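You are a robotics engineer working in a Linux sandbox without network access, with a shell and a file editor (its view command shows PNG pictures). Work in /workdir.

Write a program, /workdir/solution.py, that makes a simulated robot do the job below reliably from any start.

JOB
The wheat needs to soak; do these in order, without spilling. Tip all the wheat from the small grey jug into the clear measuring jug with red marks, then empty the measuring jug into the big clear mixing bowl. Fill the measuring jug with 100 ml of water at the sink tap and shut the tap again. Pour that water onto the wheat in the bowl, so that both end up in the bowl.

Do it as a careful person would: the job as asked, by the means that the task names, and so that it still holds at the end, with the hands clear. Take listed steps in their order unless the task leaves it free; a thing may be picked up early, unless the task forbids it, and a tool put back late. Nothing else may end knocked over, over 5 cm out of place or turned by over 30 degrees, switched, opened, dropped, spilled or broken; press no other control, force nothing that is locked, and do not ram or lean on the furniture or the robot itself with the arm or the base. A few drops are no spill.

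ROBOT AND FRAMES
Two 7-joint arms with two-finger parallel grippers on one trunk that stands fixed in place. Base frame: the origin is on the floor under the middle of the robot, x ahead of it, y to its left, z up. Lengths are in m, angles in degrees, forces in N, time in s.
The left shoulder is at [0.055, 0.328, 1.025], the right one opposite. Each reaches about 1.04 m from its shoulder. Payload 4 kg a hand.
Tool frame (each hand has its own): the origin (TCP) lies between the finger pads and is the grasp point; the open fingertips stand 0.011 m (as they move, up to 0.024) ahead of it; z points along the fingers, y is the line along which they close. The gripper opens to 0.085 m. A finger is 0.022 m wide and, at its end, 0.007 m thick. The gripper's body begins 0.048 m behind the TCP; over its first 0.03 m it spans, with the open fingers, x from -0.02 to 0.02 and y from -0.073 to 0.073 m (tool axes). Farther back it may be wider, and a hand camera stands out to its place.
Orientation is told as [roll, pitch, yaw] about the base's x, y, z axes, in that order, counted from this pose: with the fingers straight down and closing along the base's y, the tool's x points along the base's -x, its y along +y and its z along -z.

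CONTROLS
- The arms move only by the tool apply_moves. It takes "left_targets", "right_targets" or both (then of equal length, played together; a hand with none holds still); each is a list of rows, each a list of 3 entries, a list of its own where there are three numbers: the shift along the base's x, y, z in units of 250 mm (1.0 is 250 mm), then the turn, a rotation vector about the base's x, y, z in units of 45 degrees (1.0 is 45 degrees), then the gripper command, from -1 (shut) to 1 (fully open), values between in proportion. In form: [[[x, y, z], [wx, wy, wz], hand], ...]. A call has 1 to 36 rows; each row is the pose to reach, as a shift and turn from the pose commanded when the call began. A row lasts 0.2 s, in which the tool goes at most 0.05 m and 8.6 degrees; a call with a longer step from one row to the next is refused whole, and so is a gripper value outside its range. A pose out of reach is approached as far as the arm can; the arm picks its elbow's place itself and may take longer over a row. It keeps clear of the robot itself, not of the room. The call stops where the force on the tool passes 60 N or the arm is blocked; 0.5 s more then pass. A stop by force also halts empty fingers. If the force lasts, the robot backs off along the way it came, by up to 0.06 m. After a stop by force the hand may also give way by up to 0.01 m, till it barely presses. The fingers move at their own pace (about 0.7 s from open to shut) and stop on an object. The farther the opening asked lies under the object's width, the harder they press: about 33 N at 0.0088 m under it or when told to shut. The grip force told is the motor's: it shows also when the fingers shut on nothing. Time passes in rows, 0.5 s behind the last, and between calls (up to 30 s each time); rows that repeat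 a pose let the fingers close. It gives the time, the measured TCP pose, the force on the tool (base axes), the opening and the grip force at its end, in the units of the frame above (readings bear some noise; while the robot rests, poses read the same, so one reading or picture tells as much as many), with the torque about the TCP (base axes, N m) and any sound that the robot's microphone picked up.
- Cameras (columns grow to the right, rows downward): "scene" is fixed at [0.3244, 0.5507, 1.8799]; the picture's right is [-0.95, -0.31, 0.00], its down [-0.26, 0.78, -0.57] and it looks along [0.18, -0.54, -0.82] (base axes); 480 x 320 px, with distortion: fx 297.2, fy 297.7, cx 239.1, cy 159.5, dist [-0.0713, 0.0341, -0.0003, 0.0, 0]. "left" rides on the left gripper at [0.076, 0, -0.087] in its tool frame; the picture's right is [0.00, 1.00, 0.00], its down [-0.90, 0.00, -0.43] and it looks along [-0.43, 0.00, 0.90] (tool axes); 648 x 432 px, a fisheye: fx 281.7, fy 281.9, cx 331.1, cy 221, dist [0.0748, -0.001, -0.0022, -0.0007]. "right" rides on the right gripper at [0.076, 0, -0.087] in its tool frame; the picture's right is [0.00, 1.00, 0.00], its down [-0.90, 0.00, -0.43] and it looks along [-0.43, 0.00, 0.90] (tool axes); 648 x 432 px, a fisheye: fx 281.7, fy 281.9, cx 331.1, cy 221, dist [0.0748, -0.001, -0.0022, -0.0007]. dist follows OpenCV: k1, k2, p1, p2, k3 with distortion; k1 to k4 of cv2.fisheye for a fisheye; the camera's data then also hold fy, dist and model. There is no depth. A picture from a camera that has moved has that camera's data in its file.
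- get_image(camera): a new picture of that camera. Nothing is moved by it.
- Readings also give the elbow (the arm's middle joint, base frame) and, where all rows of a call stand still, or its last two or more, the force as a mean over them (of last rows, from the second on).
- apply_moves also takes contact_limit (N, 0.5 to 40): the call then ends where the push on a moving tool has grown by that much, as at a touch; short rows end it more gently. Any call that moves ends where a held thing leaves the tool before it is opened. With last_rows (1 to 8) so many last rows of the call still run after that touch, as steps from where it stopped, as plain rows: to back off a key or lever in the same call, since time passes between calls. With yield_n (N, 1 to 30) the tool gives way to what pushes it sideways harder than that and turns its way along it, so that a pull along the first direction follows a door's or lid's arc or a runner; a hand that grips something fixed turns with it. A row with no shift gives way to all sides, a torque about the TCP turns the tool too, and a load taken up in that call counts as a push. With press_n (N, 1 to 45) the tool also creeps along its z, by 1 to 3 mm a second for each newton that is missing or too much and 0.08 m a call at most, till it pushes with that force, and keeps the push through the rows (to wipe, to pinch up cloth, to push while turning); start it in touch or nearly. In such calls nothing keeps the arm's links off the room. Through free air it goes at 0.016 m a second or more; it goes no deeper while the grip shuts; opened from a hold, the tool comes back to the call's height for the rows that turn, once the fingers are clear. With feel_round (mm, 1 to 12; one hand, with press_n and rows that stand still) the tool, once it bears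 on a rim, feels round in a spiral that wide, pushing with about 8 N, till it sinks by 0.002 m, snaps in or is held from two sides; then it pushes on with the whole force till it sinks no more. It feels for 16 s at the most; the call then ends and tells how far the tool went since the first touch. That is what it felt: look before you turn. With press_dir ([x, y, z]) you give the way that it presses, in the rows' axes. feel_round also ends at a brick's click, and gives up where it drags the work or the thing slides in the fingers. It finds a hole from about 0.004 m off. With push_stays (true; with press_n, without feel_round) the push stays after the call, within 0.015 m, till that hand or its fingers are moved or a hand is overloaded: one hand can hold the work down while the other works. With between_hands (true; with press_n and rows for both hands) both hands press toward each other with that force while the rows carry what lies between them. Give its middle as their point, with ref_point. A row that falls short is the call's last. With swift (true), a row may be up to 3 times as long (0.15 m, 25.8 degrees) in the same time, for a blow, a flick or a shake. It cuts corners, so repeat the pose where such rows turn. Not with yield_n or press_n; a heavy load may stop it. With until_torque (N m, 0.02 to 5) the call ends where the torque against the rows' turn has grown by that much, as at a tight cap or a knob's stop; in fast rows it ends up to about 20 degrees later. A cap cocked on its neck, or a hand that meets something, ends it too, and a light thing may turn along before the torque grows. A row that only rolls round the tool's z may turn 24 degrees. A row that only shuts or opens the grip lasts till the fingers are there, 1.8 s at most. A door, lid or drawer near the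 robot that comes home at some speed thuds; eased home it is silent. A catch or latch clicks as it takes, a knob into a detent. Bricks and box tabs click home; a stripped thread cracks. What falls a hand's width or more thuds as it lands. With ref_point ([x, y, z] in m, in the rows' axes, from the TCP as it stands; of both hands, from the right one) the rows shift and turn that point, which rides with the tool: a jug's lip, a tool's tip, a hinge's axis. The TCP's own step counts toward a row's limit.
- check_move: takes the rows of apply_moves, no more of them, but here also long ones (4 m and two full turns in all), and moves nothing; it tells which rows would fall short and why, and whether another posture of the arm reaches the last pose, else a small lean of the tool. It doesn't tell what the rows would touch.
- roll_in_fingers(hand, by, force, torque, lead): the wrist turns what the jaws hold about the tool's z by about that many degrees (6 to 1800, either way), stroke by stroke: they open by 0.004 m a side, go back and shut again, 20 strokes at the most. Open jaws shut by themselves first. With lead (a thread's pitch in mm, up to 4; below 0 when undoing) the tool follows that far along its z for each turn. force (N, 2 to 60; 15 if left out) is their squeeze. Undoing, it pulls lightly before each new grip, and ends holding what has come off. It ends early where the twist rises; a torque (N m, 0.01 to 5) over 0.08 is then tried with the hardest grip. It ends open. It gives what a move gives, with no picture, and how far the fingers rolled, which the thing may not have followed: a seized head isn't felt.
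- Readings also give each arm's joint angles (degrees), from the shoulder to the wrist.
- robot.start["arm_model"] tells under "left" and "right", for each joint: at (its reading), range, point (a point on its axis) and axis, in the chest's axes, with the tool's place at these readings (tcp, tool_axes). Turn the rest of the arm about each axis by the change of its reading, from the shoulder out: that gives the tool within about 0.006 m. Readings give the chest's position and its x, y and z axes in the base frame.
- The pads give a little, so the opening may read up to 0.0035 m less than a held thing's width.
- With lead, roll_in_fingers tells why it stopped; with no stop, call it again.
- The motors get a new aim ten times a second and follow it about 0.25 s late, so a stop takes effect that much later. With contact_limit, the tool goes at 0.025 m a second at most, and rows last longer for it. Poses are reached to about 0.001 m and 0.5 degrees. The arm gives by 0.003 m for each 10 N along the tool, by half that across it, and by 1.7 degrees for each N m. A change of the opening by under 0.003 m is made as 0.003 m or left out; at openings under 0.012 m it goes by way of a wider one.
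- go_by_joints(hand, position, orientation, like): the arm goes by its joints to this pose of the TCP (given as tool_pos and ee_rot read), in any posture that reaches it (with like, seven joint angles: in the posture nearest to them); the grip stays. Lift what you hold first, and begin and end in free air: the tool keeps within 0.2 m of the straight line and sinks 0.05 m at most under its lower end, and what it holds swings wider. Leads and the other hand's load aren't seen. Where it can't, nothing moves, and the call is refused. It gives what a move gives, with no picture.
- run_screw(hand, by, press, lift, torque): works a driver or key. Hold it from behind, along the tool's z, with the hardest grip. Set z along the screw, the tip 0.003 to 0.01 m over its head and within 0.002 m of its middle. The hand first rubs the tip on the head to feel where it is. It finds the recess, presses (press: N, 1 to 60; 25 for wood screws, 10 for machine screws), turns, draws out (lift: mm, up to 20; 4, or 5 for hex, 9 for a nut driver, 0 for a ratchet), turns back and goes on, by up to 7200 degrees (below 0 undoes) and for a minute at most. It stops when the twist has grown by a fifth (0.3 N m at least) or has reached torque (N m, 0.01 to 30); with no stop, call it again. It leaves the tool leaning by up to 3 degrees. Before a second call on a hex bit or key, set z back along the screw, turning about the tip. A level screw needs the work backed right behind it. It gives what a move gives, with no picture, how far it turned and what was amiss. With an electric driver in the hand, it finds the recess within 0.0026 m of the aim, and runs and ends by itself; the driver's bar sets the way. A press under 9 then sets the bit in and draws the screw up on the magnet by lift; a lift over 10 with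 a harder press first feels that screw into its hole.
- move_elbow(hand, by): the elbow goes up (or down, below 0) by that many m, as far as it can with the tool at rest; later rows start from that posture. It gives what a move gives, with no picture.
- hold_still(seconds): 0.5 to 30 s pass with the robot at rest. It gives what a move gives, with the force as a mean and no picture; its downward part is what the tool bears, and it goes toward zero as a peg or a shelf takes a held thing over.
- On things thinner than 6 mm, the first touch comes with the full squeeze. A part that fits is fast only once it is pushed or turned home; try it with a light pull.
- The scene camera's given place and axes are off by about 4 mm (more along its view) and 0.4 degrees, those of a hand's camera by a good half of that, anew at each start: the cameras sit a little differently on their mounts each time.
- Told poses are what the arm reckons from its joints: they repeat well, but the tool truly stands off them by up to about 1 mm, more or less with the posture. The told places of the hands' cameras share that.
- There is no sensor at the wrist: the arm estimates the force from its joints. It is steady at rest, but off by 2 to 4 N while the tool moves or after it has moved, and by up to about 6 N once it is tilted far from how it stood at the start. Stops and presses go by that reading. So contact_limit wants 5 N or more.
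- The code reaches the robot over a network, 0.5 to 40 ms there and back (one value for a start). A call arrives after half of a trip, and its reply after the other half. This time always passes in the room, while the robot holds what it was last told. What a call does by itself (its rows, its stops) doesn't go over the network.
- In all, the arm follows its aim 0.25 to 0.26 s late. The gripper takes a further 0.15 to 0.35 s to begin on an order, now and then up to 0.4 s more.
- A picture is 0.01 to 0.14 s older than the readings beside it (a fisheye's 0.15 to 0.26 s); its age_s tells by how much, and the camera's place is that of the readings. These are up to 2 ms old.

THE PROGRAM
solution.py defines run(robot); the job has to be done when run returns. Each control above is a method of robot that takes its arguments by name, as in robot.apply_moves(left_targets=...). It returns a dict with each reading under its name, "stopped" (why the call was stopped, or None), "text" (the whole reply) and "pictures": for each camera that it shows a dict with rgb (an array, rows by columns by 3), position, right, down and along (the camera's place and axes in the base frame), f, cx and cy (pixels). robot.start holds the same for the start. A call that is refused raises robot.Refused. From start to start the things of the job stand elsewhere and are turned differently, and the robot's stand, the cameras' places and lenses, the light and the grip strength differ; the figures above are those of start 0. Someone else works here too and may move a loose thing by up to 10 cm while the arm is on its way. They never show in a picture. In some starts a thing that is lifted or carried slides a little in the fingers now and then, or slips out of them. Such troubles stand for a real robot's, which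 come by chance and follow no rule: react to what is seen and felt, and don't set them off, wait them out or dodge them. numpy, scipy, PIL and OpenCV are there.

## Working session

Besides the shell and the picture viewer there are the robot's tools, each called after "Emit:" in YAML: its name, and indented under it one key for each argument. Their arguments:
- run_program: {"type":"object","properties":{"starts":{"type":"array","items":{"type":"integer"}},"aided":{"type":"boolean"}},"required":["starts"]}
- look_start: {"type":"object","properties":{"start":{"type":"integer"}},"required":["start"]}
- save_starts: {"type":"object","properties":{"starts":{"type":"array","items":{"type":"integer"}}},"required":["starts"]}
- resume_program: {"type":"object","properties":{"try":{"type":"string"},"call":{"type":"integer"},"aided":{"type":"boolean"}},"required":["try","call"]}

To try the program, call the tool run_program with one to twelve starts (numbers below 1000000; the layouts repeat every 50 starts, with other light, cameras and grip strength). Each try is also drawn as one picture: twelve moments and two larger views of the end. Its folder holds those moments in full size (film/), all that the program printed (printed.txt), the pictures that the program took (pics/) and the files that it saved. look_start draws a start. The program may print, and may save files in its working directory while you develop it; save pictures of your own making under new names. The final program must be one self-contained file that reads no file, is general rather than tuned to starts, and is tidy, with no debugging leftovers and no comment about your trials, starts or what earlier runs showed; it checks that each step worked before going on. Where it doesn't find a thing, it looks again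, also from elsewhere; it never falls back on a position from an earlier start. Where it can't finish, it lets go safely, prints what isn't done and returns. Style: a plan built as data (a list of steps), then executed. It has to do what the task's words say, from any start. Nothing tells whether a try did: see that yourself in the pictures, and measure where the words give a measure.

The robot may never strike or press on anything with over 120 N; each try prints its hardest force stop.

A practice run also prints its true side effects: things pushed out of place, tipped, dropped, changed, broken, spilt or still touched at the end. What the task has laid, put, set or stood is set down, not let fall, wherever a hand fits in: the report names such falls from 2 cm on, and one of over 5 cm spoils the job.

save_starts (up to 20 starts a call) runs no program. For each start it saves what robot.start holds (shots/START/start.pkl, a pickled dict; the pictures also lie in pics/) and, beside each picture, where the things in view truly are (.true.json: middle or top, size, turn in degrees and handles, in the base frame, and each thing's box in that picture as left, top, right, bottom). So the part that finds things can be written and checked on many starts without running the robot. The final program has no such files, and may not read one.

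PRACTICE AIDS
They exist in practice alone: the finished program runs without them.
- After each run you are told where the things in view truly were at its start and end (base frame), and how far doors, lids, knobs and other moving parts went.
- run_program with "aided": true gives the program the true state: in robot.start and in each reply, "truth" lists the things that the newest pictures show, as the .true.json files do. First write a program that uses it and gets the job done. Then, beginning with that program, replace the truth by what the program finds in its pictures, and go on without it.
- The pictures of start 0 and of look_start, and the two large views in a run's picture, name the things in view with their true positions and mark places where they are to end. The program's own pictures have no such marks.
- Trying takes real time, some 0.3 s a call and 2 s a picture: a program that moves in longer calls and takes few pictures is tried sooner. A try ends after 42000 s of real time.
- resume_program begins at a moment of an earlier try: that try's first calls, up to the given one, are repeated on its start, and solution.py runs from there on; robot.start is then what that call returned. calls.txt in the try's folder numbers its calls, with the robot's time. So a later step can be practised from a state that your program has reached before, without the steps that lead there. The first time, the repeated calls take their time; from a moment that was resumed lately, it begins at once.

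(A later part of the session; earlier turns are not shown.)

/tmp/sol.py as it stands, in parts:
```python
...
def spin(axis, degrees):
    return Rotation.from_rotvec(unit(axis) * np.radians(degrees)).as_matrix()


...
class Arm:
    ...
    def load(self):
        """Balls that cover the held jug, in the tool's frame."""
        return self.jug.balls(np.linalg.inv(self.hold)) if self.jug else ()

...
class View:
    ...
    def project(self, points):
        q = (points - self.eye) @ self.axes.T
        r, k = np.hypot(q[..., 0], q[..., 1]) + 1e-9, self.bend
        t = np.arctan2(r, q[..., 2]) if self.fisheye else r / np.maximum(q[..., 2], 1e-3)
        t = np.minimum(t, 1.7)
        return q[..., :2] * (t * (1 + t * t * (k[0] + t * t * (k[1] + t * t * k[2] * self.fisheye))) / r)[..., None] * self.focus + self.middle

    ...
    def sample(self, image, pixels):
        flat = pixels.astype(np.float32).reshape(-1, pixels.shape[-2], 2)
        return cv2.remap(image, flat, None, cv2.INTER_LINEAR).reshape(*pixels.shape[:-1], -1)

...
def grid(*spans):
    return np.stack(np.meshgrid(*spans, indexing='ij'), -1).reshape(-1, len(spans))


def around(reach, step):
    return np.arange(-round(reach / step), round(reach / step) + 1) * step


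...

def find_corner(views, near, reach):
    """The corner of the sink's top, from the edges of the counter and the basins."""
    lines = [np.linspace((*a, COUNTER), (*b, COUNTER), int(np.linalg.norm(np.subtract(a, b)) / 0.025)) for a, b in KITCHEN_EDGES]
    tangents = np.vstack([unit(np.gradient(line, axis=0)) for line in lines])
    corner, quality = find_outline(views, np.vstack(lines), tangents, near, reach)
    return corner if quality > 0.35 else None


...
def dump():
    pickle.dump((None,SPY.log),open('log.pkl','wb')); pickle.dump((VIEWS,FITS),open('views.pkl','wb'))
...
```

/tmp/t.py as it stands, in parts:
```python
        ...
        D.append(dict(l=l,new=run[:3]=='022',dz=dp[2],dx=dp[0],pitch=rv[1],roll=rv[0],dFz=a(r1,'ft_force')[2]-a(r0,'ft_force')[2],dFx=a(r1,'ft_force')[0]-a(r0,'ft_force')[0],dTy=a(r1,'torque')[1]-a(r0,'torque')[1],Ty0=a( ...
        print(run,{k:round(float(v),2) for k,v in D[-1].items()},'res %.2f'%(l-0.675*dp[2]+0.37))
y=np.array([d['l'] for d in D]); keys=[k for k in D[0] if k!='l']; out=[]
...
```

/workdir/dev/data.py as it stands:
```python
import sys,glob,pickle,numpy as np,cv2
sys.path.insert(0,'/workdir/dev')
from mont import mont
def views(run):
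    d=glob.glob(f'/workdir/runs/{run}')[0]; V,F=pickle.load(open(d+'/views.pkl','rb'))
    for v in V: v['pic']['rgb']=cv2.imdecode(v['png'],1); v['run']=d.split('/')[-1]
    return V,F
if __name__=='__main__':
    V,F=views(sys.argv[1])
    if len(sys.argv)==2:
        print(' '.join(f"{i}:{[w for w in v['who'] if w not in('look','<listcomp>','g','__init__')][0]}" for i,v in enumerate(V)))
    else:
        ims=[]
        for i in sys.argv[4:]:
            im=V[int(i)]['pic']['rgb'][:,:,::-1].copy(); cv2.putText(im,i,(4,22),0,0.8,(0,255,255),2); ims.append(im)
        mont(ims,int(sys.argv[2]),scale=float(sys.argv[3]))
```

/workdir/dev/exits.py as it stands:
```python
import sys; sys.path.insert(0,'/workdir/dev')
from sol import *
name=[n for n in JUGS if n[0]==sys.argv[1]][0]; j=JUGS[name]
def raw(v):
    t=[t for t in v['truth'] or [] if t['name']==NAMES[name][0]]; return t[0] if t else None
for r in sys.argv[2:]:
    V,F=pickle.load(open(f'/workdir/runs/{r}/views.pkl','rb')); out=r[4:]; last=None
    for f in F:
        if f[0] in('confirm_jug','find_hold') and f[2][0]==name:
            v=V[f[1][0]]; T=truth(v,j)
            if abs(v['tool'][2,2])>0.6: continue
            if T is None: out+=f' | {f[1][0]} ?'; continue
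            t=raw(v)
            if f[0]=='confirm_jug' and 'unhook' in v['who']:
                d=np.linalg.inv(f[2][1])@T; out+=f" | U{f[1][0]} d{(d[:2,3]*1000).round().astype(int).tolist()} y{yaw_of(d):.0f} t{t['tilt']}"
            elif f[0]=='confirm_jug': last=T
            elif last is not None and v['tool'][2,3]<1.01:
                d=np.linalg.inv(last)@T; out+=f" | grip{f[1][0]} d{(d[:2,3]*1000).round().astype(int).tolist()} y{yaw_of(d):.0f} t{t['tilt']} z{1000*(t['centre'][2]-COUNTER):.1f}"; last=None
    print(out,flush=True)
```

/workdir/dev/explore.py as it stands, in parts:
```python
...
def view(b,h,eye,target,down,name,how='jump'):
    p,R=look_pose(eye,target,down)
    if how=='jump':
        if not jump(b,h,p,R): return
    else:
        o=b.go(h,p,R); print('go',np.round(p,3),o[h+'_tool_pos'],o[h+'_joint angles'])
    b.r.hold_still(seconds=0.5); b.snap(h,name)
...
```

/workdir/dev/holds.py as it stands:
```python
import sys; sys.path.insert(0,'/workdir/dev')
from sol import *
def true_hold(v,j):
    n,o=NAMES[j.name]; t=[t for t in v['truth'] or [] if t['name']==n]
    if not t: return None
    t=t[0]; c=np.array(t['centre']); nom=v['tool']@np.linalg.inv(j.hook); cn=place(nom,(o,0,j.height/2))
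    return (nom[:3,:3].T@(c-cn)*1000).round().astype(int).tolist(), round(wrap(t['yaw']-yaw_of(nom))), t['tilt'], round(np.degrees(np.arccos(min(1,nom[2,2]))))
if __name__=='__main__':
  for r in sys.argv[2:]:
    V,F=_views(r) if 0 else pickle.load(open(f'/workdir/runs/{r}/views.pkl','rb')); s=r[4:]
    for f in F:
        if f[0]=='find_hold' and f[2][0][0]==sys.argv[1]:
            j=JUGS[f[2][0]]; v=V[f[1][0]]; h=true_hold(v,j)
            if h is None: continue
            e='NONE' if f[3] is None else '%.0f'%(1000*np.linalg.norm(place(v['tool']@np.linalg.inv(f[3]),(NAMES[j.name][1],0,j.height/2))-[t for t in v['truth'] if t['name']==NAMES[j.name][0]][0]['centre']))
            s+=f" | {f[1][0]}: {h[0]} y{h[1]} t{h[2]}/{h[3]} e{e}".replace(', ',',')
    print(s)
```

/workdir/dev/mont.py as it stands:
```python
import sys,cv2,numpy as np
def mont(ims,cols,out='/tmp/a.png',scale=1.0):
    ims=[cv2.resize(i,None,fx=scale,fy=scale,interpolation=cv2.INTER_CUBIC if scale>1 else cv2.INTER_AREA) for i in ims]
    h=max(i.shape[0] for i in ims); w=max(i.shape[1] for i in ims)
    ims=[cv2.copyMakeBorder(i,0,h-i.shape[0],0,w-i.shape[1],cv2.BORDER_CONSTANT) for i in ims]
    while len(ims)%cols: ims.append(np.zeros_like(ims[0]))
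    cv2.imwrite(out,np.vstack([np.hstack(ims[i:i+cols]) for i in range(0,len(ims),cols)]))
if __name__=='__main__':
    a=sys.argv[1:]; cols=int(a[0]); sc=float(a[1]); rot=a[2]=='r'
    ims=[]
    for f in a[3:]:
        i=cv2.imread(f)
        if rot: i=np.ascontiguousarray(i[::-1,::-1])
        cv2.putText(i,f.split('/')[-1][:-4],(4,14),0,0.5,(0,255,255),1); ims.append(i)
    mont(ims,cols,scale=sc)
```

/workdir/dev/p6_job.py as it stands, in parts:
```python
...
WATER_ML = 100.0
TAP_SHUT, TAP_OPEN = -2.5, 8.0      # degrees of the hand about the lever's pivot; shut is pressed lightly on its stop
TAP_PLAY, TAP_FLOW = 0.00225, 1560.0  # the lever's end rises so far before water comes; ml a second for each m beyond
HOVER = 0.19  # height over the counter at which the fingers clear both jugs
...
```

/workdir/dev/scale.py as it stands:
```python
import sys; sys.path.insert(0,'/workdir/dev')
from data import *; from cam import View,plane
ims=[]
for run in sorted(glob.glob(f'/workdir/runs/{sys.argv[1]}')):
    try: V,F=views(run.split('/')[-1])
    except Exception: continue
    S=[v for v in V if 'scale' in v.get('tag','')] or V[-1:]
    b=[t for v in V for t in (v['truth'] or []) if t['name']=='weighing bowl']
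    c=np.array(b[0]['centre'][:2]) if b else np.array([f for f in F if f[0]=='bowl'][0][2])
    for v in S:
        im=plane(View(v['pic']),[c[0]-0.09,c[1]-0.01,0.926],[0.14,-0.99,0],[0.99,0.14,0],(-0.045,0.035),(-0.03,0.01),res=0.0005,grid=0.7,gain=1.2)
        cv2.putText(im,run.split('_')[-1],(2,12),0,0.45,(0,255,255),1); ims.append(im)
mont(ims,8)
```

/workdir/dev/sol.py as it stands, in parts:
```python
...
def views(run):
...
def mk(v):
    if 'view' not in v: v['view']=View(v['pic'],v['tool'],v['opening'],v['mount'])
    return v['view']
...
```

```bash
cd /workdir/runs; for d in 023_*; do echo "== $d done: $(grep -c '^done' $d/printed.txt) $(grep -E 'trouble|not done|heard|Trace' $d/printed.txt | cut -c1-140 | tr '\n' ';') NONE: $(grep NONE $d/printed.txt | awk '{print $1 $2 $6}' | tr '\n' ' ')"; done; export OMP_NUM_THREADS=1; cd ../dev; sed -i "s/'unhook' in v\['who'\]/any(w in v['who'] for w in ('unhook','put_back'))/" exits.py; python holds.py g $(cd ../runs; ls -d 023_*); python scale.py '023*'
```

```text
== 023_start131 done: 8  NONE: confirm_jug[7]measuring 
== 023_start132 done: 8  NONE: 
== 023_start133 done: 8  NONE: find_hold[20]measuring 
== 023_start134 done: 8  NONE: 
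== 023_start135 done: 8  NONE: find_hold[21]measuring 
== 023_start136 done: 8  NONE: 
== 023_start137 done: 8  NONE: 
== 023_start138 done: 8  NONE: find_hold[20]measuring 
== 023_start139 done: 8  NONE: find_hold[28]measuring 
== 023_start140 done: 8  NONE: 
== 023_start141 done: 8  NONE: 
== 023_start142 done: 8  NONE: 
start131 | 18: [1,2,-1] y-3 t0/0 e1 | 19: [0,2,-2] y-3 t3/1 e3 | 20: [1,2,-1] y-3 t1/2 e3 | 21: [0,3,-1] y-4 t6/0 e2
start132 | 15: [0,0,-1] y-1 t1/0 e2 | 16: [1,0,-2] y-1 t2/2 e3 | 17: [0,0,-2] y-1 t3/2 e3 | 18: [1,1,-1] y-1 t1/0 e3
start133 | 15: [1,2,-1] y-2 t1/0 e1 | 16: [1,2,-1] y-1 t0/2 e3 | 17: [0,2,-1] y-2 t1/0 e1
start134 | 15: [1,3,-1] y-2 t1/0 e2 | 16: [1,3,-2] y-2 t2/2 e2 | 17: [1,3,-1] y-2 t1/0 e3 | 18: [1,3,-2] y-1 t1/0 e2
start135 | 15: [1,2,-1] y-3 t1/0 e1 | 16: [1,2,0] y-3 t1/1 e3 | 17: [0,2,0] y-2 t1/2 e2 | 18: [0,2,-1] y-2 t2/0 e1
start136 | 15: [0,2,-1] y-1 t1/0 e2 | 16: [0,2,-1] y-1 t2/2 e3 | 17: [0,2,-2] y-1 t2/2 e4 | 18: [1,4,-2] y-4 t9/0 e2
start137 | 15: [1,1,-1] y-2 t1/0 e2 | 16: [0,1,-2] y-3 t1/2 e2 | 17: [1,2,-1] y-4 t7/0 e2
start138 | 15: [0,0,-1] y-2 t0/0 e1 | 16: [0,1,-1] y-2 t1/1 e2 | 17: [0,1,-1] y-2 t1/0 e2
start139 | 15: [1,3,-1] y-2 t0/0 e1 | 16: [0,6,-2] y-7 t9/1 e3 | 17: [1,6,-1] y-7 t6/5 e3 | 18: [2,10,-2] y-13 t11/0 e1
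start140 | 15: [1,3,-1] y-3 t1/0 e2 | 16: [1,2,-1] y-3 t1/1 e3 | 17: [1,2,-1] y-3 t1/0 e1
start141 | 15: [1,1,-1] y-1 t1/0 e1 | 16: [0,1,-1] y-1 t1/1 e2 | 17: [0,1,0] y-1 t1/1 e1
start142 | 21: [-1,3,0] y-2 t1/0 e2 | 22: [0,3,-1] y-2 t1/1 e4 | 23: [0,3,-1] y-2 t1/2 e4 | 24: [0,2,-1] y-2 t3/2 e4 | 25: [0,3,-1] y-2 t1/0 e1
```

View /tmp/a.png

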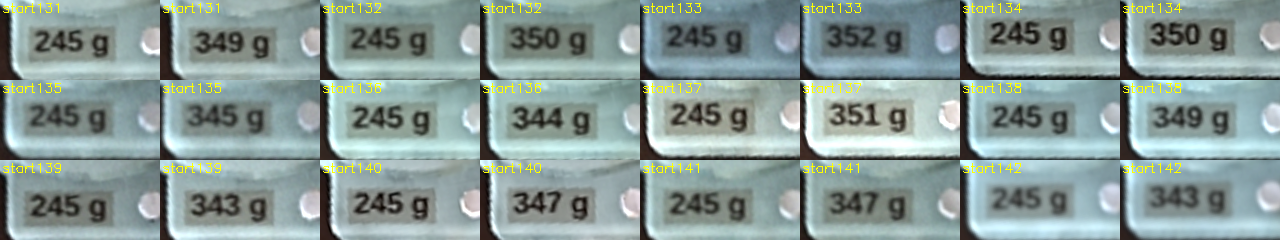

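```bash
cd /workdir/dev; echo "ML.update({f'023_start{131+i}':v for i,v in enumerate([104,105,107,105,100,99,106,104,98,102,102,98])})" > water_more.txt; python water.py | grep ^023 | cut -c1-140; sed -i "s#02\[02\]_#02[23]_#; s#^        print(run,{k#        0 and print(run,{k#" /tmp/t.py; python /tmp/t.py
```

```text
023_start131 104 z0 1.0550 dz [12.1 12.1 12.1 12.1 12.1 12.1] zend -0.1 lever [7.9] T 6.50 model 102.4 bylever 103.3 w 0.0095 x 0.812 dx 4.3
023_start132 105 z0 1.0545 dz [12.4 12.4 12.4 12.4 12.3] zend -0.1 lever [8.2] T 6.30 model 102.0 bylever 104.5 w 0.0092 x 0.763 dx 4.4 dF [
023_start133 107 z0 1.0551 dz [11.9 11.8 11.8 11.8 11.8 11.8] zend -0.1 lever [7.9] T 6.70 model 102.6 bylever 106.5 w 0.0092 x 0.813 dx 4.4
023_start134 105 z0 1.0549 dz [12.4 12.3 12.3 12.3 12.2] zend -0.1 lever [8.2] T 6.40 model 102.8 bylever 106.2 w 0.0092 x 0.812 dx 4.6 dF [
023_start135 100 z0 1.0547 dz [11.9 11.9 12.  12.3 12.3] zend -0.1 lever [7.7] T 6.40 model 100.6 bylever 98.7 w 0.0093 x 0.910 dx 4.1 dF [-
023_start136 99 z0 1.0547 dz [12.  12.1 12.1 12.1 12.1] zend -0.1 lever [7.5] T 6.60 model 103.8 bylever 98.8 w 0.0096 x 0.908 dx 4.3 dF [-9
023_start137 106 z0 1.0561 dz [12.1 12.1 12.  12.  12.1 12.1] zend -0.4 lever [8.0] T 6.60 model 103.6 bylever 106.4 w 0.0092 x 0.812 dx 4.3
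023_start138 104 z0 1.0548 dz [12.1 12.1 12.  12.  12.  12. ] zend 0.0 lever [7.9] T 6.50 model 101.7 bylever 103.3 w 0.0091 x 0.811 dx 4.4 
023_start139 98 z0 1.0546 dz [12.7 12.7 12.6 12.6 12.7] zend 0.0 lever [8.0] T 6.20 model 103.1 bylever 100.0 w 0.0092 x 0.810 dx 4.5 dF [-4
023_start140 102 z0 1.0540 dz [12.4 12.3 12.3 12.3 12.3] zend 0.1 lever [8.0] T 6.30 model 101.4 bylever 101.6 w 0.0094 x 0.763 dx 4.3 dF [-
023_start141 102 z0 1.0542 dz [12.2 12.2 12.2 12.2 12.2 12.3] zend 0.1 lever [7.9] T 6.30 model 100.4 bylever 100.1 w 0.0092 x 0.812 dx 4.2 
023_start142 98 z0 1.0537 dz [12.3 12.3 12.3 12.3 12.4] zend -0.1 lever [7.8] T 6.20 model 99.8 bylever 97.1 w 0.0092 x 0.809 dx 4.0 dF [-4.
0.169 ('dx',) [0.514 5.646]
0.182 ('dz',) [0.33  3.828]
0.187 ('pitch',) [0.304 5.091]
0.165 ('dx', 'z0') [ 0.51  -0.083  5.641]
0.167 ('dz', 'dx') [0.203 0.423 3.555]
0.169 ('new', 'dx') [-0.088  0.528  5.628]
0.155 ('new', 'dz', 'dx') [-0.14   0.317  0.394  2.35 ]
0.163 ('dx', 'dw', 'z0') [ 0.498  0.251 -0.103  5.812]
0.164 ('new', 'dx', 'z0') [-0.081  0.523 -0.08   5.626]
```

```bash
cd /workdir; sed -i 's/^TAP_PLAY, TAP_FLOW = 0.00225, 1560.0  #/TAP_PLAY, TAP_FLOW = 0.0021, 1560.0  #/; s/^TAP_SHUT, TAP_OPEN = -2.5, 8.0      #/TAP_SHUT, TAP_OPEN = -2.5, 8.0       #/' dev/p6_job.py; cd runs; grep -E 'confirm|find_jug|grip|lower|done' 023_start142/printed.txt | cut -c1-105 | sed 's/q=\[[^]]*\]*//' | head -48; echo; for d in 02[23]_*; do echo $d $(grep -A1 -E '^   lower (right|left)' $d/printed.txt | grep confirm | tail -2 | awk '{print $5,$8,$10,$11}'); done
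```

```text
done: find the sink
    find_jug [2, 3] t 25.5  measuring jug err 1mm/0d [0.62, 0.64]
    find_jug [2, 3] t 25.5  grey jug err 5mm/1d [0.53, 0.91]
done: find the bowl and the jugs
    confirm_jug [4] t 39.3  measuring jug err 1mm/0d prior 1mm/0d [0.57]
    confirm_jug [5] t 41.1  measuring jug err 1mm/0d prior 1mm/0d [0.61]
   grip right n=19 t=48.1  w=0.0048 z=1.0330 F=[-0.2, -0.2, -0.3]
   lower right n=23 t=61.2  w=0.0048 z=1.0326 F=[-0.4, 2.4, 0.6]
    confirm_jug [6] t 65.3  measuring jug err 3mm/0d prior 0mm/2d [0.72]
    confirm_jug [7] t 80.2  measuring jug err 5mm/0d prior 3mm/0d [0.76]
    confirm_jug [8] t 82.0  measuring jug err 4mm/1d prior 5mm/0d [0.78]
   grip right n=37 t=88.6  w=0.0044 z=1.0330 F=[0.8, 0.2, 0.0]
   lower right n=40 t=94.7  w=0.0044 z=1.0328 F=[0.3, 0.0, -0.1]
    confirm_jug [9] t 98.8  measuring jug err 5mm/0d prior 2mm/0d [0.76]
    confirm_jug [10] t 107.2  grey jug err 5mm/1d prior 5mm/1d [0.9]
    confirm_jug [11] t 109.8  grey jug err 2mm/1d prior 5mm/1d [0.84]
   grip right n=52 t=117.0  w=0.072 z=0.9481 F=[0.6, -0.3, -1.1]
   lower right n=55 t=123.2  w=0.072 z=0.9479 F=[-1.9, -1.3, 0.8]
    confirm_jug [12] t 127.8  grey jug err 3mm/3d prior 3mm/1d [0.91]
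    confirm_jug [13] t 135.5  measuring jug err 4mm/1d prior 5mm/0d [0.62]
    confirm_jug [14] t 137.2  measuring jug err 1mm/1d prior 4mm/1d [0.7]
   grip right n=67 t=143.6  w=0.0056 z=1.0329 F=[-0.6, 0.7, 1.1]
   lower right n=70 t=149.7  w=0.0056 z=1.0329 F=[-1.6, 0.9, 2.3]
    confirm_jug [15] t 153.8  measuring jug err 2mm/0d prior 4mm/4d [0.73]
done: stand the jugs ready
    confirm_jug [16] t 167.2  measuring jug err 2mm/1d prior 2mm/0d [0.86]
    confirm_jug [17] t 169.5  measuring jug err 2mm/0d prior 2mm/1d [0.72]
   grip left n=84 t=176.3  w=0.01 z=1.0001 F=[0.3, 0.9, 3.1]
    confirm_jug [19] t 193.8  grey jug err 3mm/3d prior 3mm/3d [0.84]
    confirm_jug [20] t 196.2  grey jug err 4mm/2d prior 3mm/3d [0.68]
   grip right n=96 t=202.8  w=0.0156 z=0.9443 F=[-1.7, 4.4, 4.8]
   lower right n=122 t=270.9  w=0.0156 z=0.9440 F=[-2.7, 2.4, 4.8]
    confirm_jug [26] t 276.7  grey jug err 5mm/3d prior 2mm/1d [0.69]
done: tip the wheat into the measuring jug
done: empty the measuring jug into the bowl
done: draw the water and shut the tap
done: pour the water onto the wheat
   lower left n=204 t=459.3  w=0.0096 z=0.9999 F=[1.4, 1.7, 2.0]
    confirm_jug [36] t 465.3  measuring jug err 2mm/0d prior 6mm/1d [0.71]
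done: put the jugs down and take the hands away

022_start117 grey 2mm/2d 3mm/0d [0.72] measuring 2mm/1d 1mm/2d [0.75]
022_start118 grey 5mm/2d 3mm/15d [0.74] measuring 3mm/0d 9mm/9d [0.76]
022_start119 grey 4mm/2d 3mm/2d [0.75] measuring 0mm/1d 1mm/1d [0.76]
022_start120 grey 6mm/3d 15mm/5d [0.74] measuring 3mm/0d 3mm/4d [0.7]
022_start121 grey 3mm/2d 3mm/2d [0.72] measuring 3mm/0d 11mm/1d [0.66]
022_start122 grey 3mm/1d 6mm/2d [0.68] measuring 1mm/0d 6mm/1d [0.63]
022_start123 grey 5mm/3d 4mm/3d [0.76] measuring 4mm/1d 1mm/2d [0.66]
022_start124 grey 5mm/4d 1mm/13d [0.66] measuring 1mm/1d 5mm/10d [0.65]
022_start125 grey 4mm/2d 3mm/0d [0.75] measuring 2mm/1d 4mm/2d [0.63]
022_start126 grey 5mm/3d 5mm/9d [0.76] measuring 1mm/1d 12mm/10d [0.68]
022_start127 grey 2mm/0d 3mm/0d [0.71] measuring 3mm/1d 4mm/3d [0.79]
022_start129 grey 6mm/2d 4mm/0d [0.67] measuring 4mm/1d 4mm/1d [0.71]
023_start131 grey 3mm/3d 2mm/0d [0.77] measuring 1mm/0d 15mm/7d [0.72]
023_start132 grey 1mm/2d 2mm/2d [0.74] measuring 3mm/0d 1mm/1d [0.75]
023_start133 grey 3mm/3d 3mm/2d [0.68] measuring 1mm/1d 1mm/2d [0.65]
023_start134 grey 4mm/2d 2mm/1d [0.75] measuring 1mm/1d 6mm/1d [0.68]
023_start135 grey 2mm/2d 1mm/1d [0.72] measuring 2mm/0d 4mm/0d [0.66]
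023_start136 grey 4mm/2d 3mm/1d [0.78] measuring 2mm/1d 17mm/1d [0.68]
023_start137 grey 4mm/3d 1mm/3d [0.71] measuring 2mm/1d 9mm/1d [0.66]
023_start138 grey 1mm/2d 2mm/1d [0.75] measuring 3mm/1d 3mm/2d [0.73]
023_start139 grey 4mm/2d 4mm/7d [0.72] measuring 2mm/1d 10mm/7d [0.71]
023_start140 grey 2mm/1d 9mm/31d [0.63] measuring 0mm/1d 2mm/2d [0.72]
023_start141 grey 3mm/2d 3mm/1d [0.71] measuring 4mm/1d 2mm/2d [0.66]
023_start142 grey 5mm/3d 2mm/1d [0.69] measuring 2mm/0d 6mm/1d [0.71]
```

```bash
cd /workdir/dev; cat > margins.py <<'E'
import pickle,glob,numpy as np,sys
for d in sorted(glob.glob('/workdir/runs/02[023]_*')):
    V,F=pickle.load(open(d+'/views.pkl','rb')); B=[f[3] for f in F if f[0]=='brown']
    if len(B)<4: continue
    p=np.percentile
    C=[f for f in F if f[0]=='find_jug']
    print(d[-12:],'empty90 %.2f'%p(B[0],90),'cup>.35 %.2f p80 %.2f'%(np.mean(B[1]>0.35),p(B[1],80)),'wheat+ %.2f'%(p(B[2],90)-p(B[0],90)),'water %.3f'%np.abs(B[3]-B[2]).mean(),'minconf %.2f'%min(f[4][0] for f in F if f[0]=='confirm_jug' and f[3] is not None),'jug',[f[4] for f in C][:2])
E
python margins.py
```

```text
020_start102 empty90 -0.07 cup>.35 0.00 p80 0.15 wheat+ 0.34 water 0.126 minconf 0.66 jug [[0.78, 0.59], [0.58, 0.69]]
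020_start103 empty90 -0.04 cup>.35 0.00 p80 0.17 wheat+ 0.30 water 0.133 minconf 0.72 jug [[0.73, 0.58], [0.6, 0.9]]
020_start105 empty90 -0.05 cup>.35 0.00 p80 0.15 wheat+ 0.37 water 0.122 minconf 0.56 jug [[0.62, 0.51], [0.61, 0.79]]
020_start107 empty90 -0.04 cup>.35 0.00 p80 0.19 wheat+ 0.33 water 0.125 minconf 0.52 jug [[0.69, 0.51], [0.61, 0.7]]
020_start108 empty90 -0.06 cup>.35 0.00 p80 0.15 wheat+ 0.33 water 0.137 minconf 0.70 jug [[0.61, 0.69], [0.59, 0.87]]
020_start109 empty90 -0.06 cup>.35 0.00 p80 0.17 wheat+ 0.37 water 0.136 minconf 0.59 jug [[0.55, 0.59], [0.71, 0.78]]
020_start110 empty90 -0.07 cup>.35 0.00 p80 0.17 wheat+ 0.34 water 0.148 minconf 0.62 jug [[0.54, 0.65], [0.49, 0.8]]
020_start111 empty90 -0.06 cup>.35 0.00 p80 0.17 wheat+ 0.38 water 0.130 minconf 0.62 jug [[0.49, 0.44], [0.57, 0.82]]
020_start113 empty90 -0.03 cup>.35 0.00 p80 0.19 wheat+ 0.31 water 0.115 minconf 0.66 jug [[0.68, 0.6], [0.49, 0.74]]
020_start114 empty90 -0.08 cup>.35 0.00 p80 0.15 wheat+ 0.30 water 0.107 minconf 0.70 jug [[0.76, 0.65], [0.52, 0.64]]
020_start116 empty90 -0.08 cup>.35 0.00 p80 0.15 wheat+ 0.34 water 0.119 minconf 0.73 jug [[0.75, 0.65], [0.57, 0.87]]
022_start117 empty90 -0.04 cup>.35 0.00 p80 0.22 wheat+ 0.34 water 0.144 minconf 0.67 jug [[0.76, 0.47], [0.69, 0.88]]
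022_start118 empty90 -0.04 cup>.35 0.00 p80 0.19 wheat+ 0.30 water 0.042 minconf 0.74 jug [[0.65, 0.53], [0.49, 0.79]]
022_start119 empty90 -0.07 cup>.35 0.00 p80 0.18 wheat+ 0.33 water 0.132 minconf 0.69 jug [[0.58, 0.67], [0.7, 0.86]]
022_start120 empty90 -0.05 cup>.35 0.00 p80 0.17 wheat+ 0.31 water 0.107 minconf 0.70 jug [[0.74, 0.59], [0.65, 0.91]]
022_start121 empty90 -0.07 cup>.35 0.00 p80 0.16 wheat+ 0.36 water 0.129 minconf 0.66 jug [[0.73, 0.54], [0.53, 0.86]]
022_start122 empty90 -0.07 cup>.35 0.00 p80 0.17 wheat+ 0.36 water 0.141 minconf 0.56 jug [[0.69, 0.53], [0.74, 0.82]]
022_start123 empty90 -0.09 cup>.35 0.00 p80 0.15 wheat+ 0.32 water 0.126 minconf 0.59 jug [[0.73, 0.56], [0.65, 0.83]]
022_start124 empty90 -0.05 cup>.35 0.00 p80 0.17 wheat+ 0.33 water 0.131 minconf 0.65 jug [[0.71, 0.54], [0.51, 0.77]]
022_start125 empty90 -0.11 cup>.35 0.00 p80 0.09 wheat+ 0.33 water 0.122 minconf 0.57 jug [[0.54, 0.69], [0.72, 0.89]]
022_start126 empty90 -0.08 cup>.35 0.00 p80 0.12 wheat+ 0.32 water 0.109 minconf 0.68 jug [[0.57, 0.67], [0.62, 0.84]]
022_start127 empty90 -0.09 cup>.35 0.00 p80 0.12 wheat+ 0.34 water 0.121 minconf 0.63 jug [[0.74, 0.44], [0.4, 0.89]]
022_start129 empty90 -0.05 cup>.35 0.00 p80 0.16 wheat+ 0.32 water 0.121 minconf 0.48 jug [[0.67, 0.54], [0.69, 0.83]]
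023_start131 empty90 -0.04 cup>.35 0.00 p80 0.22 wheat+ 0.36 water 0.124 minconf 0.72 jug [[0.48, 0.65], [0.64, 0.79]]
023_start132 empty90 -0.05 cup>.35 0.00 p80 0.18 wheat+ 0.35 water 0.133 minconf 0.63 jug [[0.72, 0.62], [0.82, 0.88]]
023_start133 empty90 -0.12 cup>.35 0.00 p80 0.10 wheat+ 0.34 water 0.135 minconf 0.63 jug [[0.79, 0.52], [0.65, 0.85]]
023_start134 empty90 -0.05 cup>.35 0.00 p80 0.18 wheat+ 0.34 water 0.124 minconf 0.57 jug [[0.69, 0.76], [0.5, 0.77]]
023_start135 empty90 -0.07 cup>.35 0.00 p80 0.17 wheat+ 0.33 water 0.130 minconf 0.58 jug [[0.62, 0.53], [0.5, 0.81]]
023_start136 empty90 -0.06 cup>.35 0.00 p80 0.17 wheat+ 0.32 water 0.117 minconf 0.68 jug [[0.69, 0.53], [0.6, 0.76]]
023_start137 empty90 -0.02 cup>.35 0.00 p80 0.22 wheat+ 0.32 water 0.122 minconf 0.66 jug [[0.64, 0.55], [0.78, 0.88]]
023_start138 empty90 -0.09 cup>.35 0.00 p80 0.11 wheat+ 0.35 water 0.126 minconf 0.70 jug [[0.76, 0.58], [0.57, 0.75]]
023_start139 empty90 -0.03 cup>.35 0.00 p80 0.17 wheat+ 0.31 water 0.125 minconf 0.68 jug [[0.74, 0.45], [0.65, 0.77]]
023_start140 empty90 -0.03 cup>.35 0.00 p80 0.20 wheat+ 0.34 water 0.124 minconf 0.63 jug [[0.67, 0.62], [0.52, 0.81]]
023_start141 empty90 -0.04 cup>.35 0.00 p80 0.22 wheat+ 0.32 water 0.104 minconf 0.64 jug [[0.72, 0.56], [0.59, 0.65]]
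023_start142 empty90 -0.08 cup>.35 0.00 p80 0.11 wheat+ 0.30 water 0.113 minconf 0.57 jug [[0.62, 0.64], [0.53, 0.91]]
```

```bash
cd /workdir/dev; cat > /tmp/t2.py <<'E'
import sys; sys.path.insert(0,'/workdir/dev')
from data import *
ims=[]
for r in ('022_start118','022_start121'):
    V,F=views(r)
    for f in [f for f in F if f[0]=='brown'][2:]:
        v=V[f[1][0]]; ims.append(np.clip(v['pic']['rgb'][60:380,120:540,::-1]*1.5,0,255).astype(np.uint8)); print(r,f[1],v['tool'][:3,3].round(3),f[2],np.percentile(f[3],[10,50,90]).round(2))
mont(ims,2,scale=1.4)
E
python /tmp/t2.py
```

```text
022_start118 [23] [ 0.665 -0.184  1.07 ] (array([ 0.8555, -0.1044,  0.94  ]), 0.055) [-0.06  0.03  0.26]
022_start118 [30] [ 0.665 -0.184  1.07 ] (array([ 0.8549, -0.1047,  0.94  ]), 0.055) [-0.08  0.02  0.23]
022_start121 [23] [ 0.67  -0.181  1.071] (array([ 0.8591, -0.1005,  0.94  ]), 0.055) [-0.1   0.    0.29]
022_start121 [27] [ 0.67  -0.179  1.07 ] (array([ 0.8594, -0.0996,  0.94  ]), 0.055) [-0.03  0.07  0.14]
```

View /tmp/a.png

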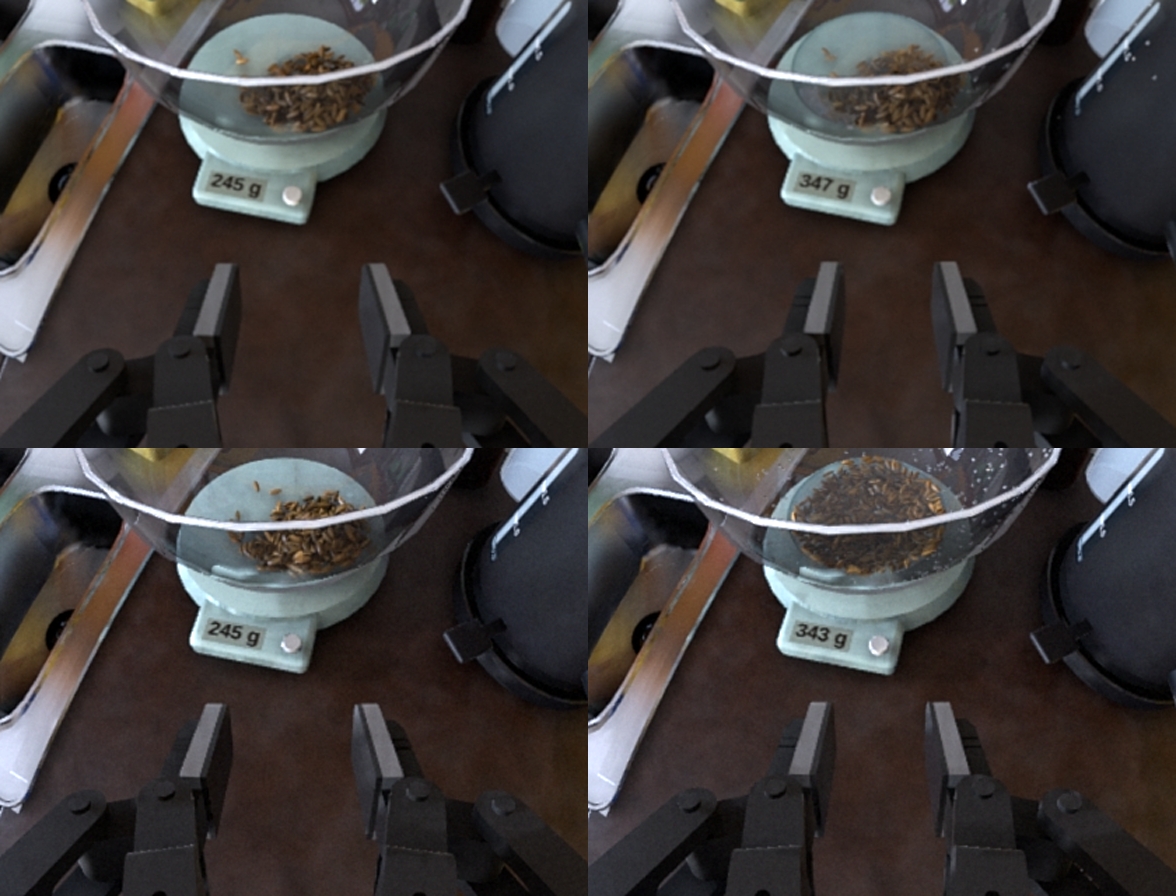

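```bash
cd /workdir/dev; export OMP_NUM_THREADS=1; cat > /tmp/t3.py <<'E'
import sys; sys.path.insert(0,'/workdir/dev')
from sol import *
def patch(view,middle):
    xs,ys=around(0.012,0.0005),around(0.022,0.0005)
    spots=middle+grid(-xs,-ys,[0.0]).reshape(len(xs),len(ys),3)@spin(Z,8).T
    return view.sample(view.rgb.mean(2,dtype=np.float32),view.project(spots))[...,0]
P=[];ims=[]
for d in sorted(glob.glob('/workdir/runs/02[023]_*')):
    V,F=_views(d.split('/')[-1]); B=[f for f in F if f[0]=='brown']
    if len(B)<4: continue
    c=[f for f in F if f[0]=='find_corner'][-1][3]
    p=[patch(mk(V[f[1][0]]),np.append(c+(0.194,-0.103),0.926)) for f in B[2:4]]; P.append(p)
    ims+= [cv2.cvtColor(cv2.normalize(q,None,0,255,cv2.NORM_MINMAX).astype(np.uint8),cv2.COLOR_GRAY2BGR) for q in p]
pickle.dump(P,open('/tmp/P.pkl','wb')); mont(ims,14)
m=lambda a,b:cv2.matchTemplate(a,b[10:-10,12:-12],cv2.TM_CCOEFF_NORMED).max()
print('changed',np.sort([m(*p) for p in P]).round(2))
print('same text, other start',np.percentile([m(a[0],b[0]) for a in P for b in P if a is not b],[1,5,25,50,90]).round(2))
E
python /tmp/t3.py
```

```text
Traceback (most recent call last):
  File "/tmp/t3.py", line 9, in <module>
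    V,F=_views(d.split('/')[-1]); B=[f for f in F if f[0]=='brown']
        ^^^^^^
NameError: name '_views' is not defined. Did you mean: 'views'?
```

View /tmp/a.png

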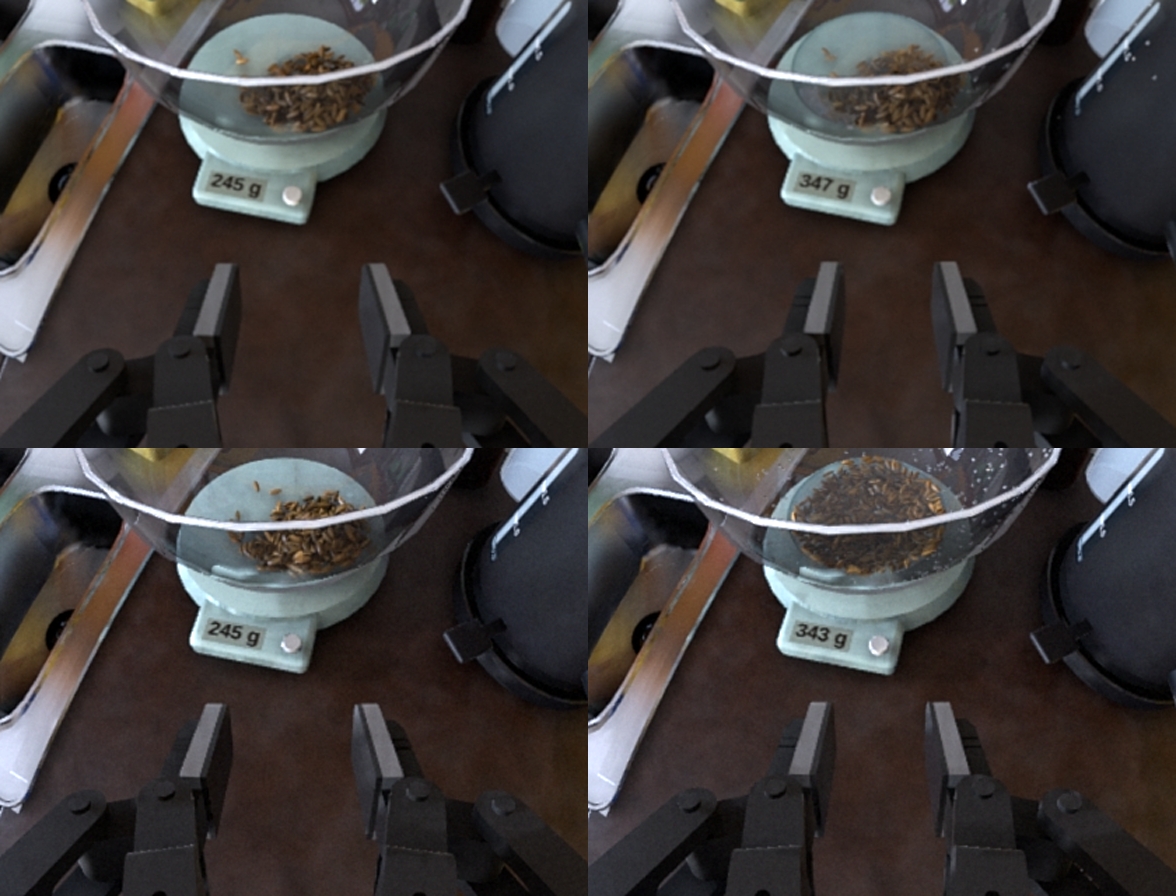

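```bash
cd /workdir/dev; export OMP_NUM_THREADS=1; sed -i 's/^from sol import \*/from sol import *; from data import views as _views/' /tmp/t3.py; python /tmp/t3.py
```

```text
changed [0.76 0.81 0.85 0.86 0.88 0.89 0.89 0.89 0.9  0.91 0.91 0.91 0.91 0.91
 0.91 0.92 0.92 0.93 0.93 0.93 0.94 0.94 0.94 0.95 0.95 0.95 0.96 0.96
 0.96 0.97 0.98 0.98 0.98 0.99 0.99]
same text, other start [0.94 0.96 0.97 0.98 0.99]
```

View /tmp/a.png

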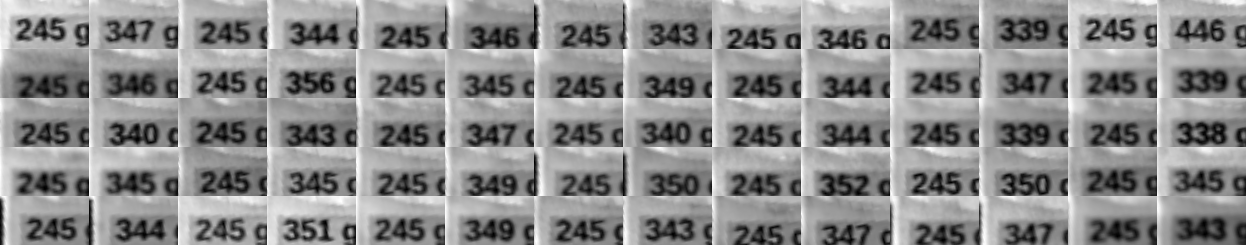

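```bash
cd /workdir/dev; grep . ../runs/022_start118/printed.txt | sed -n '/done: empty/,$p' | cut -c1-150 | grep -v flow; python holds.py m 022_start118 022_start121; ls ../runs/022_start118/film; cat > /tmp/t4.py <<'E'
import sys; sys.path.insert(0,'/workdir/dev')
from data import *
ims=[]
for d in sorted(glob.glob('/workdir/runs/02[23]_*')):
    V,F=views(d.split('/')[-1]); B=[f for f in F if f[0]=='brown']
    im=np.clip(V[B[3][1][0]]['pic']['rgb'][0:260,170:600,::-1]*1.6,0,255).astype(np.uint8).copy(); cv2.putText(im,d[-3:],(4,250),0,0.8,(0,255,255),2); ims.append(im)
mont(ims,4,scale=0.85)
E
python /tmp/t4.py
```

```text
done: empty the measuring jug into the bowl
   begin left n=119 t=266.3 q=[-25, 24, 4, 108, 67, -44, -49] w=0.0096 z=1.1054 F=[0.4, 3.5, -2.2]
    find_hold [24] t 266.3  measuring jug off 9mm/3d [0.62]
   begin left n=121 t=270.5 q=[-24, 24, 4, 108, 67, -44, -48] w=0.0096 z=1.1040 F=[-0.1, 2.3, -2.7]
    find_hold [25] t 270.5  measuring jug off 10mm/4d [0.64]
   begin right n=127 t=289.0 q=[37, 60, -4, 69, -24, -46, -67] w=0.0304 z=1.0465 F=[-0.2, -0.3, 1.3]
    lever 299.6 [8.1]
   run_tap right n=136 t=303.8 q=[36, 74, -2, 34, -38, -24, -51] w=0.0093 z=1.0535 F=[-1.6, -0.4, 3.7]
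   shut_tap right n=139 t=308.4 q=[36, 73, -2, 34, -39, -24, -51] w=0.0294 z=1.0536 F=[1.5, -0.9, 0.8]
   begin right n=147 t=322.8 q=[6, -8, 1, 86, -3, 62, 5] w=0.0294 z=1.2697 F=[1.2, 1.8, -1.7]
done: draw the water and shut the tap
   begin left n=151 t=334.7 q=[33, 36, 22, 69, 25, 5, -41] w=0.0096 z=1.1964 F=[-0.4, 0.9, -2.7]
    find_hold [26] t 334.7  measuring jug off 18mm/6d [0.44]
   begin left n=154 t=341.6 q=[14, 37, -6, 64, 26, 10, -27] w=0.0096 z=1.2020 F=[0.0, 2.5, -4.0]
    find_hold [27] t 341.6  measuring jug off 12mm/3d [0.58]
   begin left n=157 t=348.8 q=[35, 37, 26, 70, 14, 5, -31] w=0.0096 z=1.1977 F=[1.4, 2.5, -2.6]
    find_hold [28] t 348.8  measuring jug off 17mm/5d [0.45]
    find_bowl [29] t 348.8  [-5. -5.] 
   begin right n=169 t=375.2 q=[2, 18, -10, 99, -10, 20, 17] w=0.0294 z=1.0705 F=[1.0, -0.1, 0.3]
    brown 30 [-0.08  0.02  0.23] >.35: 0.0
   begin right n=171 t=378.4 q=[-1, -8, -4, 86, -5, 62, 7] w=0.0294 z=1.2703 F=[0.6, 1.4, -1.4]
done: pour the water onto the wheat
   begin left n=172 t=383.8 q=[28, 24, 5, 94, 73, -27, -65] w=0.0096 z=1.1690 F=[-0.5, 3.7, -2.0]
    find_hold [31] t 383.8  measuring jug off 8mm/6d [0.65]
  [175 t=392.9] stopped in row 14 (left hand): the force on the tool changed by as much as was asked; the commanded pose now lies on the row's line, a
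   lower left n=175 t=392.9 q=[32, 38, 11, 105, 41, -44, -32] w=0.0096 z=1.0143 F=[-0.2, 3.1, -0.3]
    confirm_jug [32] t 399.1  measuring jug err 3mm/0d prior 9mm/9d [0.76]
   begin left n=182 t=408.3 q=[4, -7, -5, 85, -1, 62, 1] w=0.0282 z=1.2699 F=[-0.2, 0.1, -0.7]
done: put the jugs down and take the hands away
start118 | 12: [1,-2,-1] y1 t0/1 e2 | 20: [2,-3,-9] y3 t1/1 e12 | 21: [2,-3,-9] y2 t2/3 e6 | 24: [2,-6,-10] y2 t1/2 e2 | 25: [2,-6,-10] y3 t1/2 e3 | 26: [2,-6,-11] y3 t1/2 e14 | 27: [3,-6,-11] y2 t4/4 e3 | 28: [2,-6,-11] y3 t1/2 e13 | 31: [2,-9,-12] y3 t3/0 e2
start121 | 12: [1,-3,-2] y0 t0/1 e3 | 20: [1,-2,-4] y1 t2/0 e6 | 21: [1,-2,-4] y0 t1/3 e7 | 24: [2,-3,-5] y0 t1/3 e8 | 25: [1,-3,-4] y0 t2/4 e9 | 28: [1,-3,-4] y1 t3/0 e10
00_0s.png
01_23s.png
02_60s.png
03_78s.png
04_98s.png
05_120s.png
06_158s.png
07_191s.png
08_229s.png
09_277s.png
10_347s.png
11_408s.png
```

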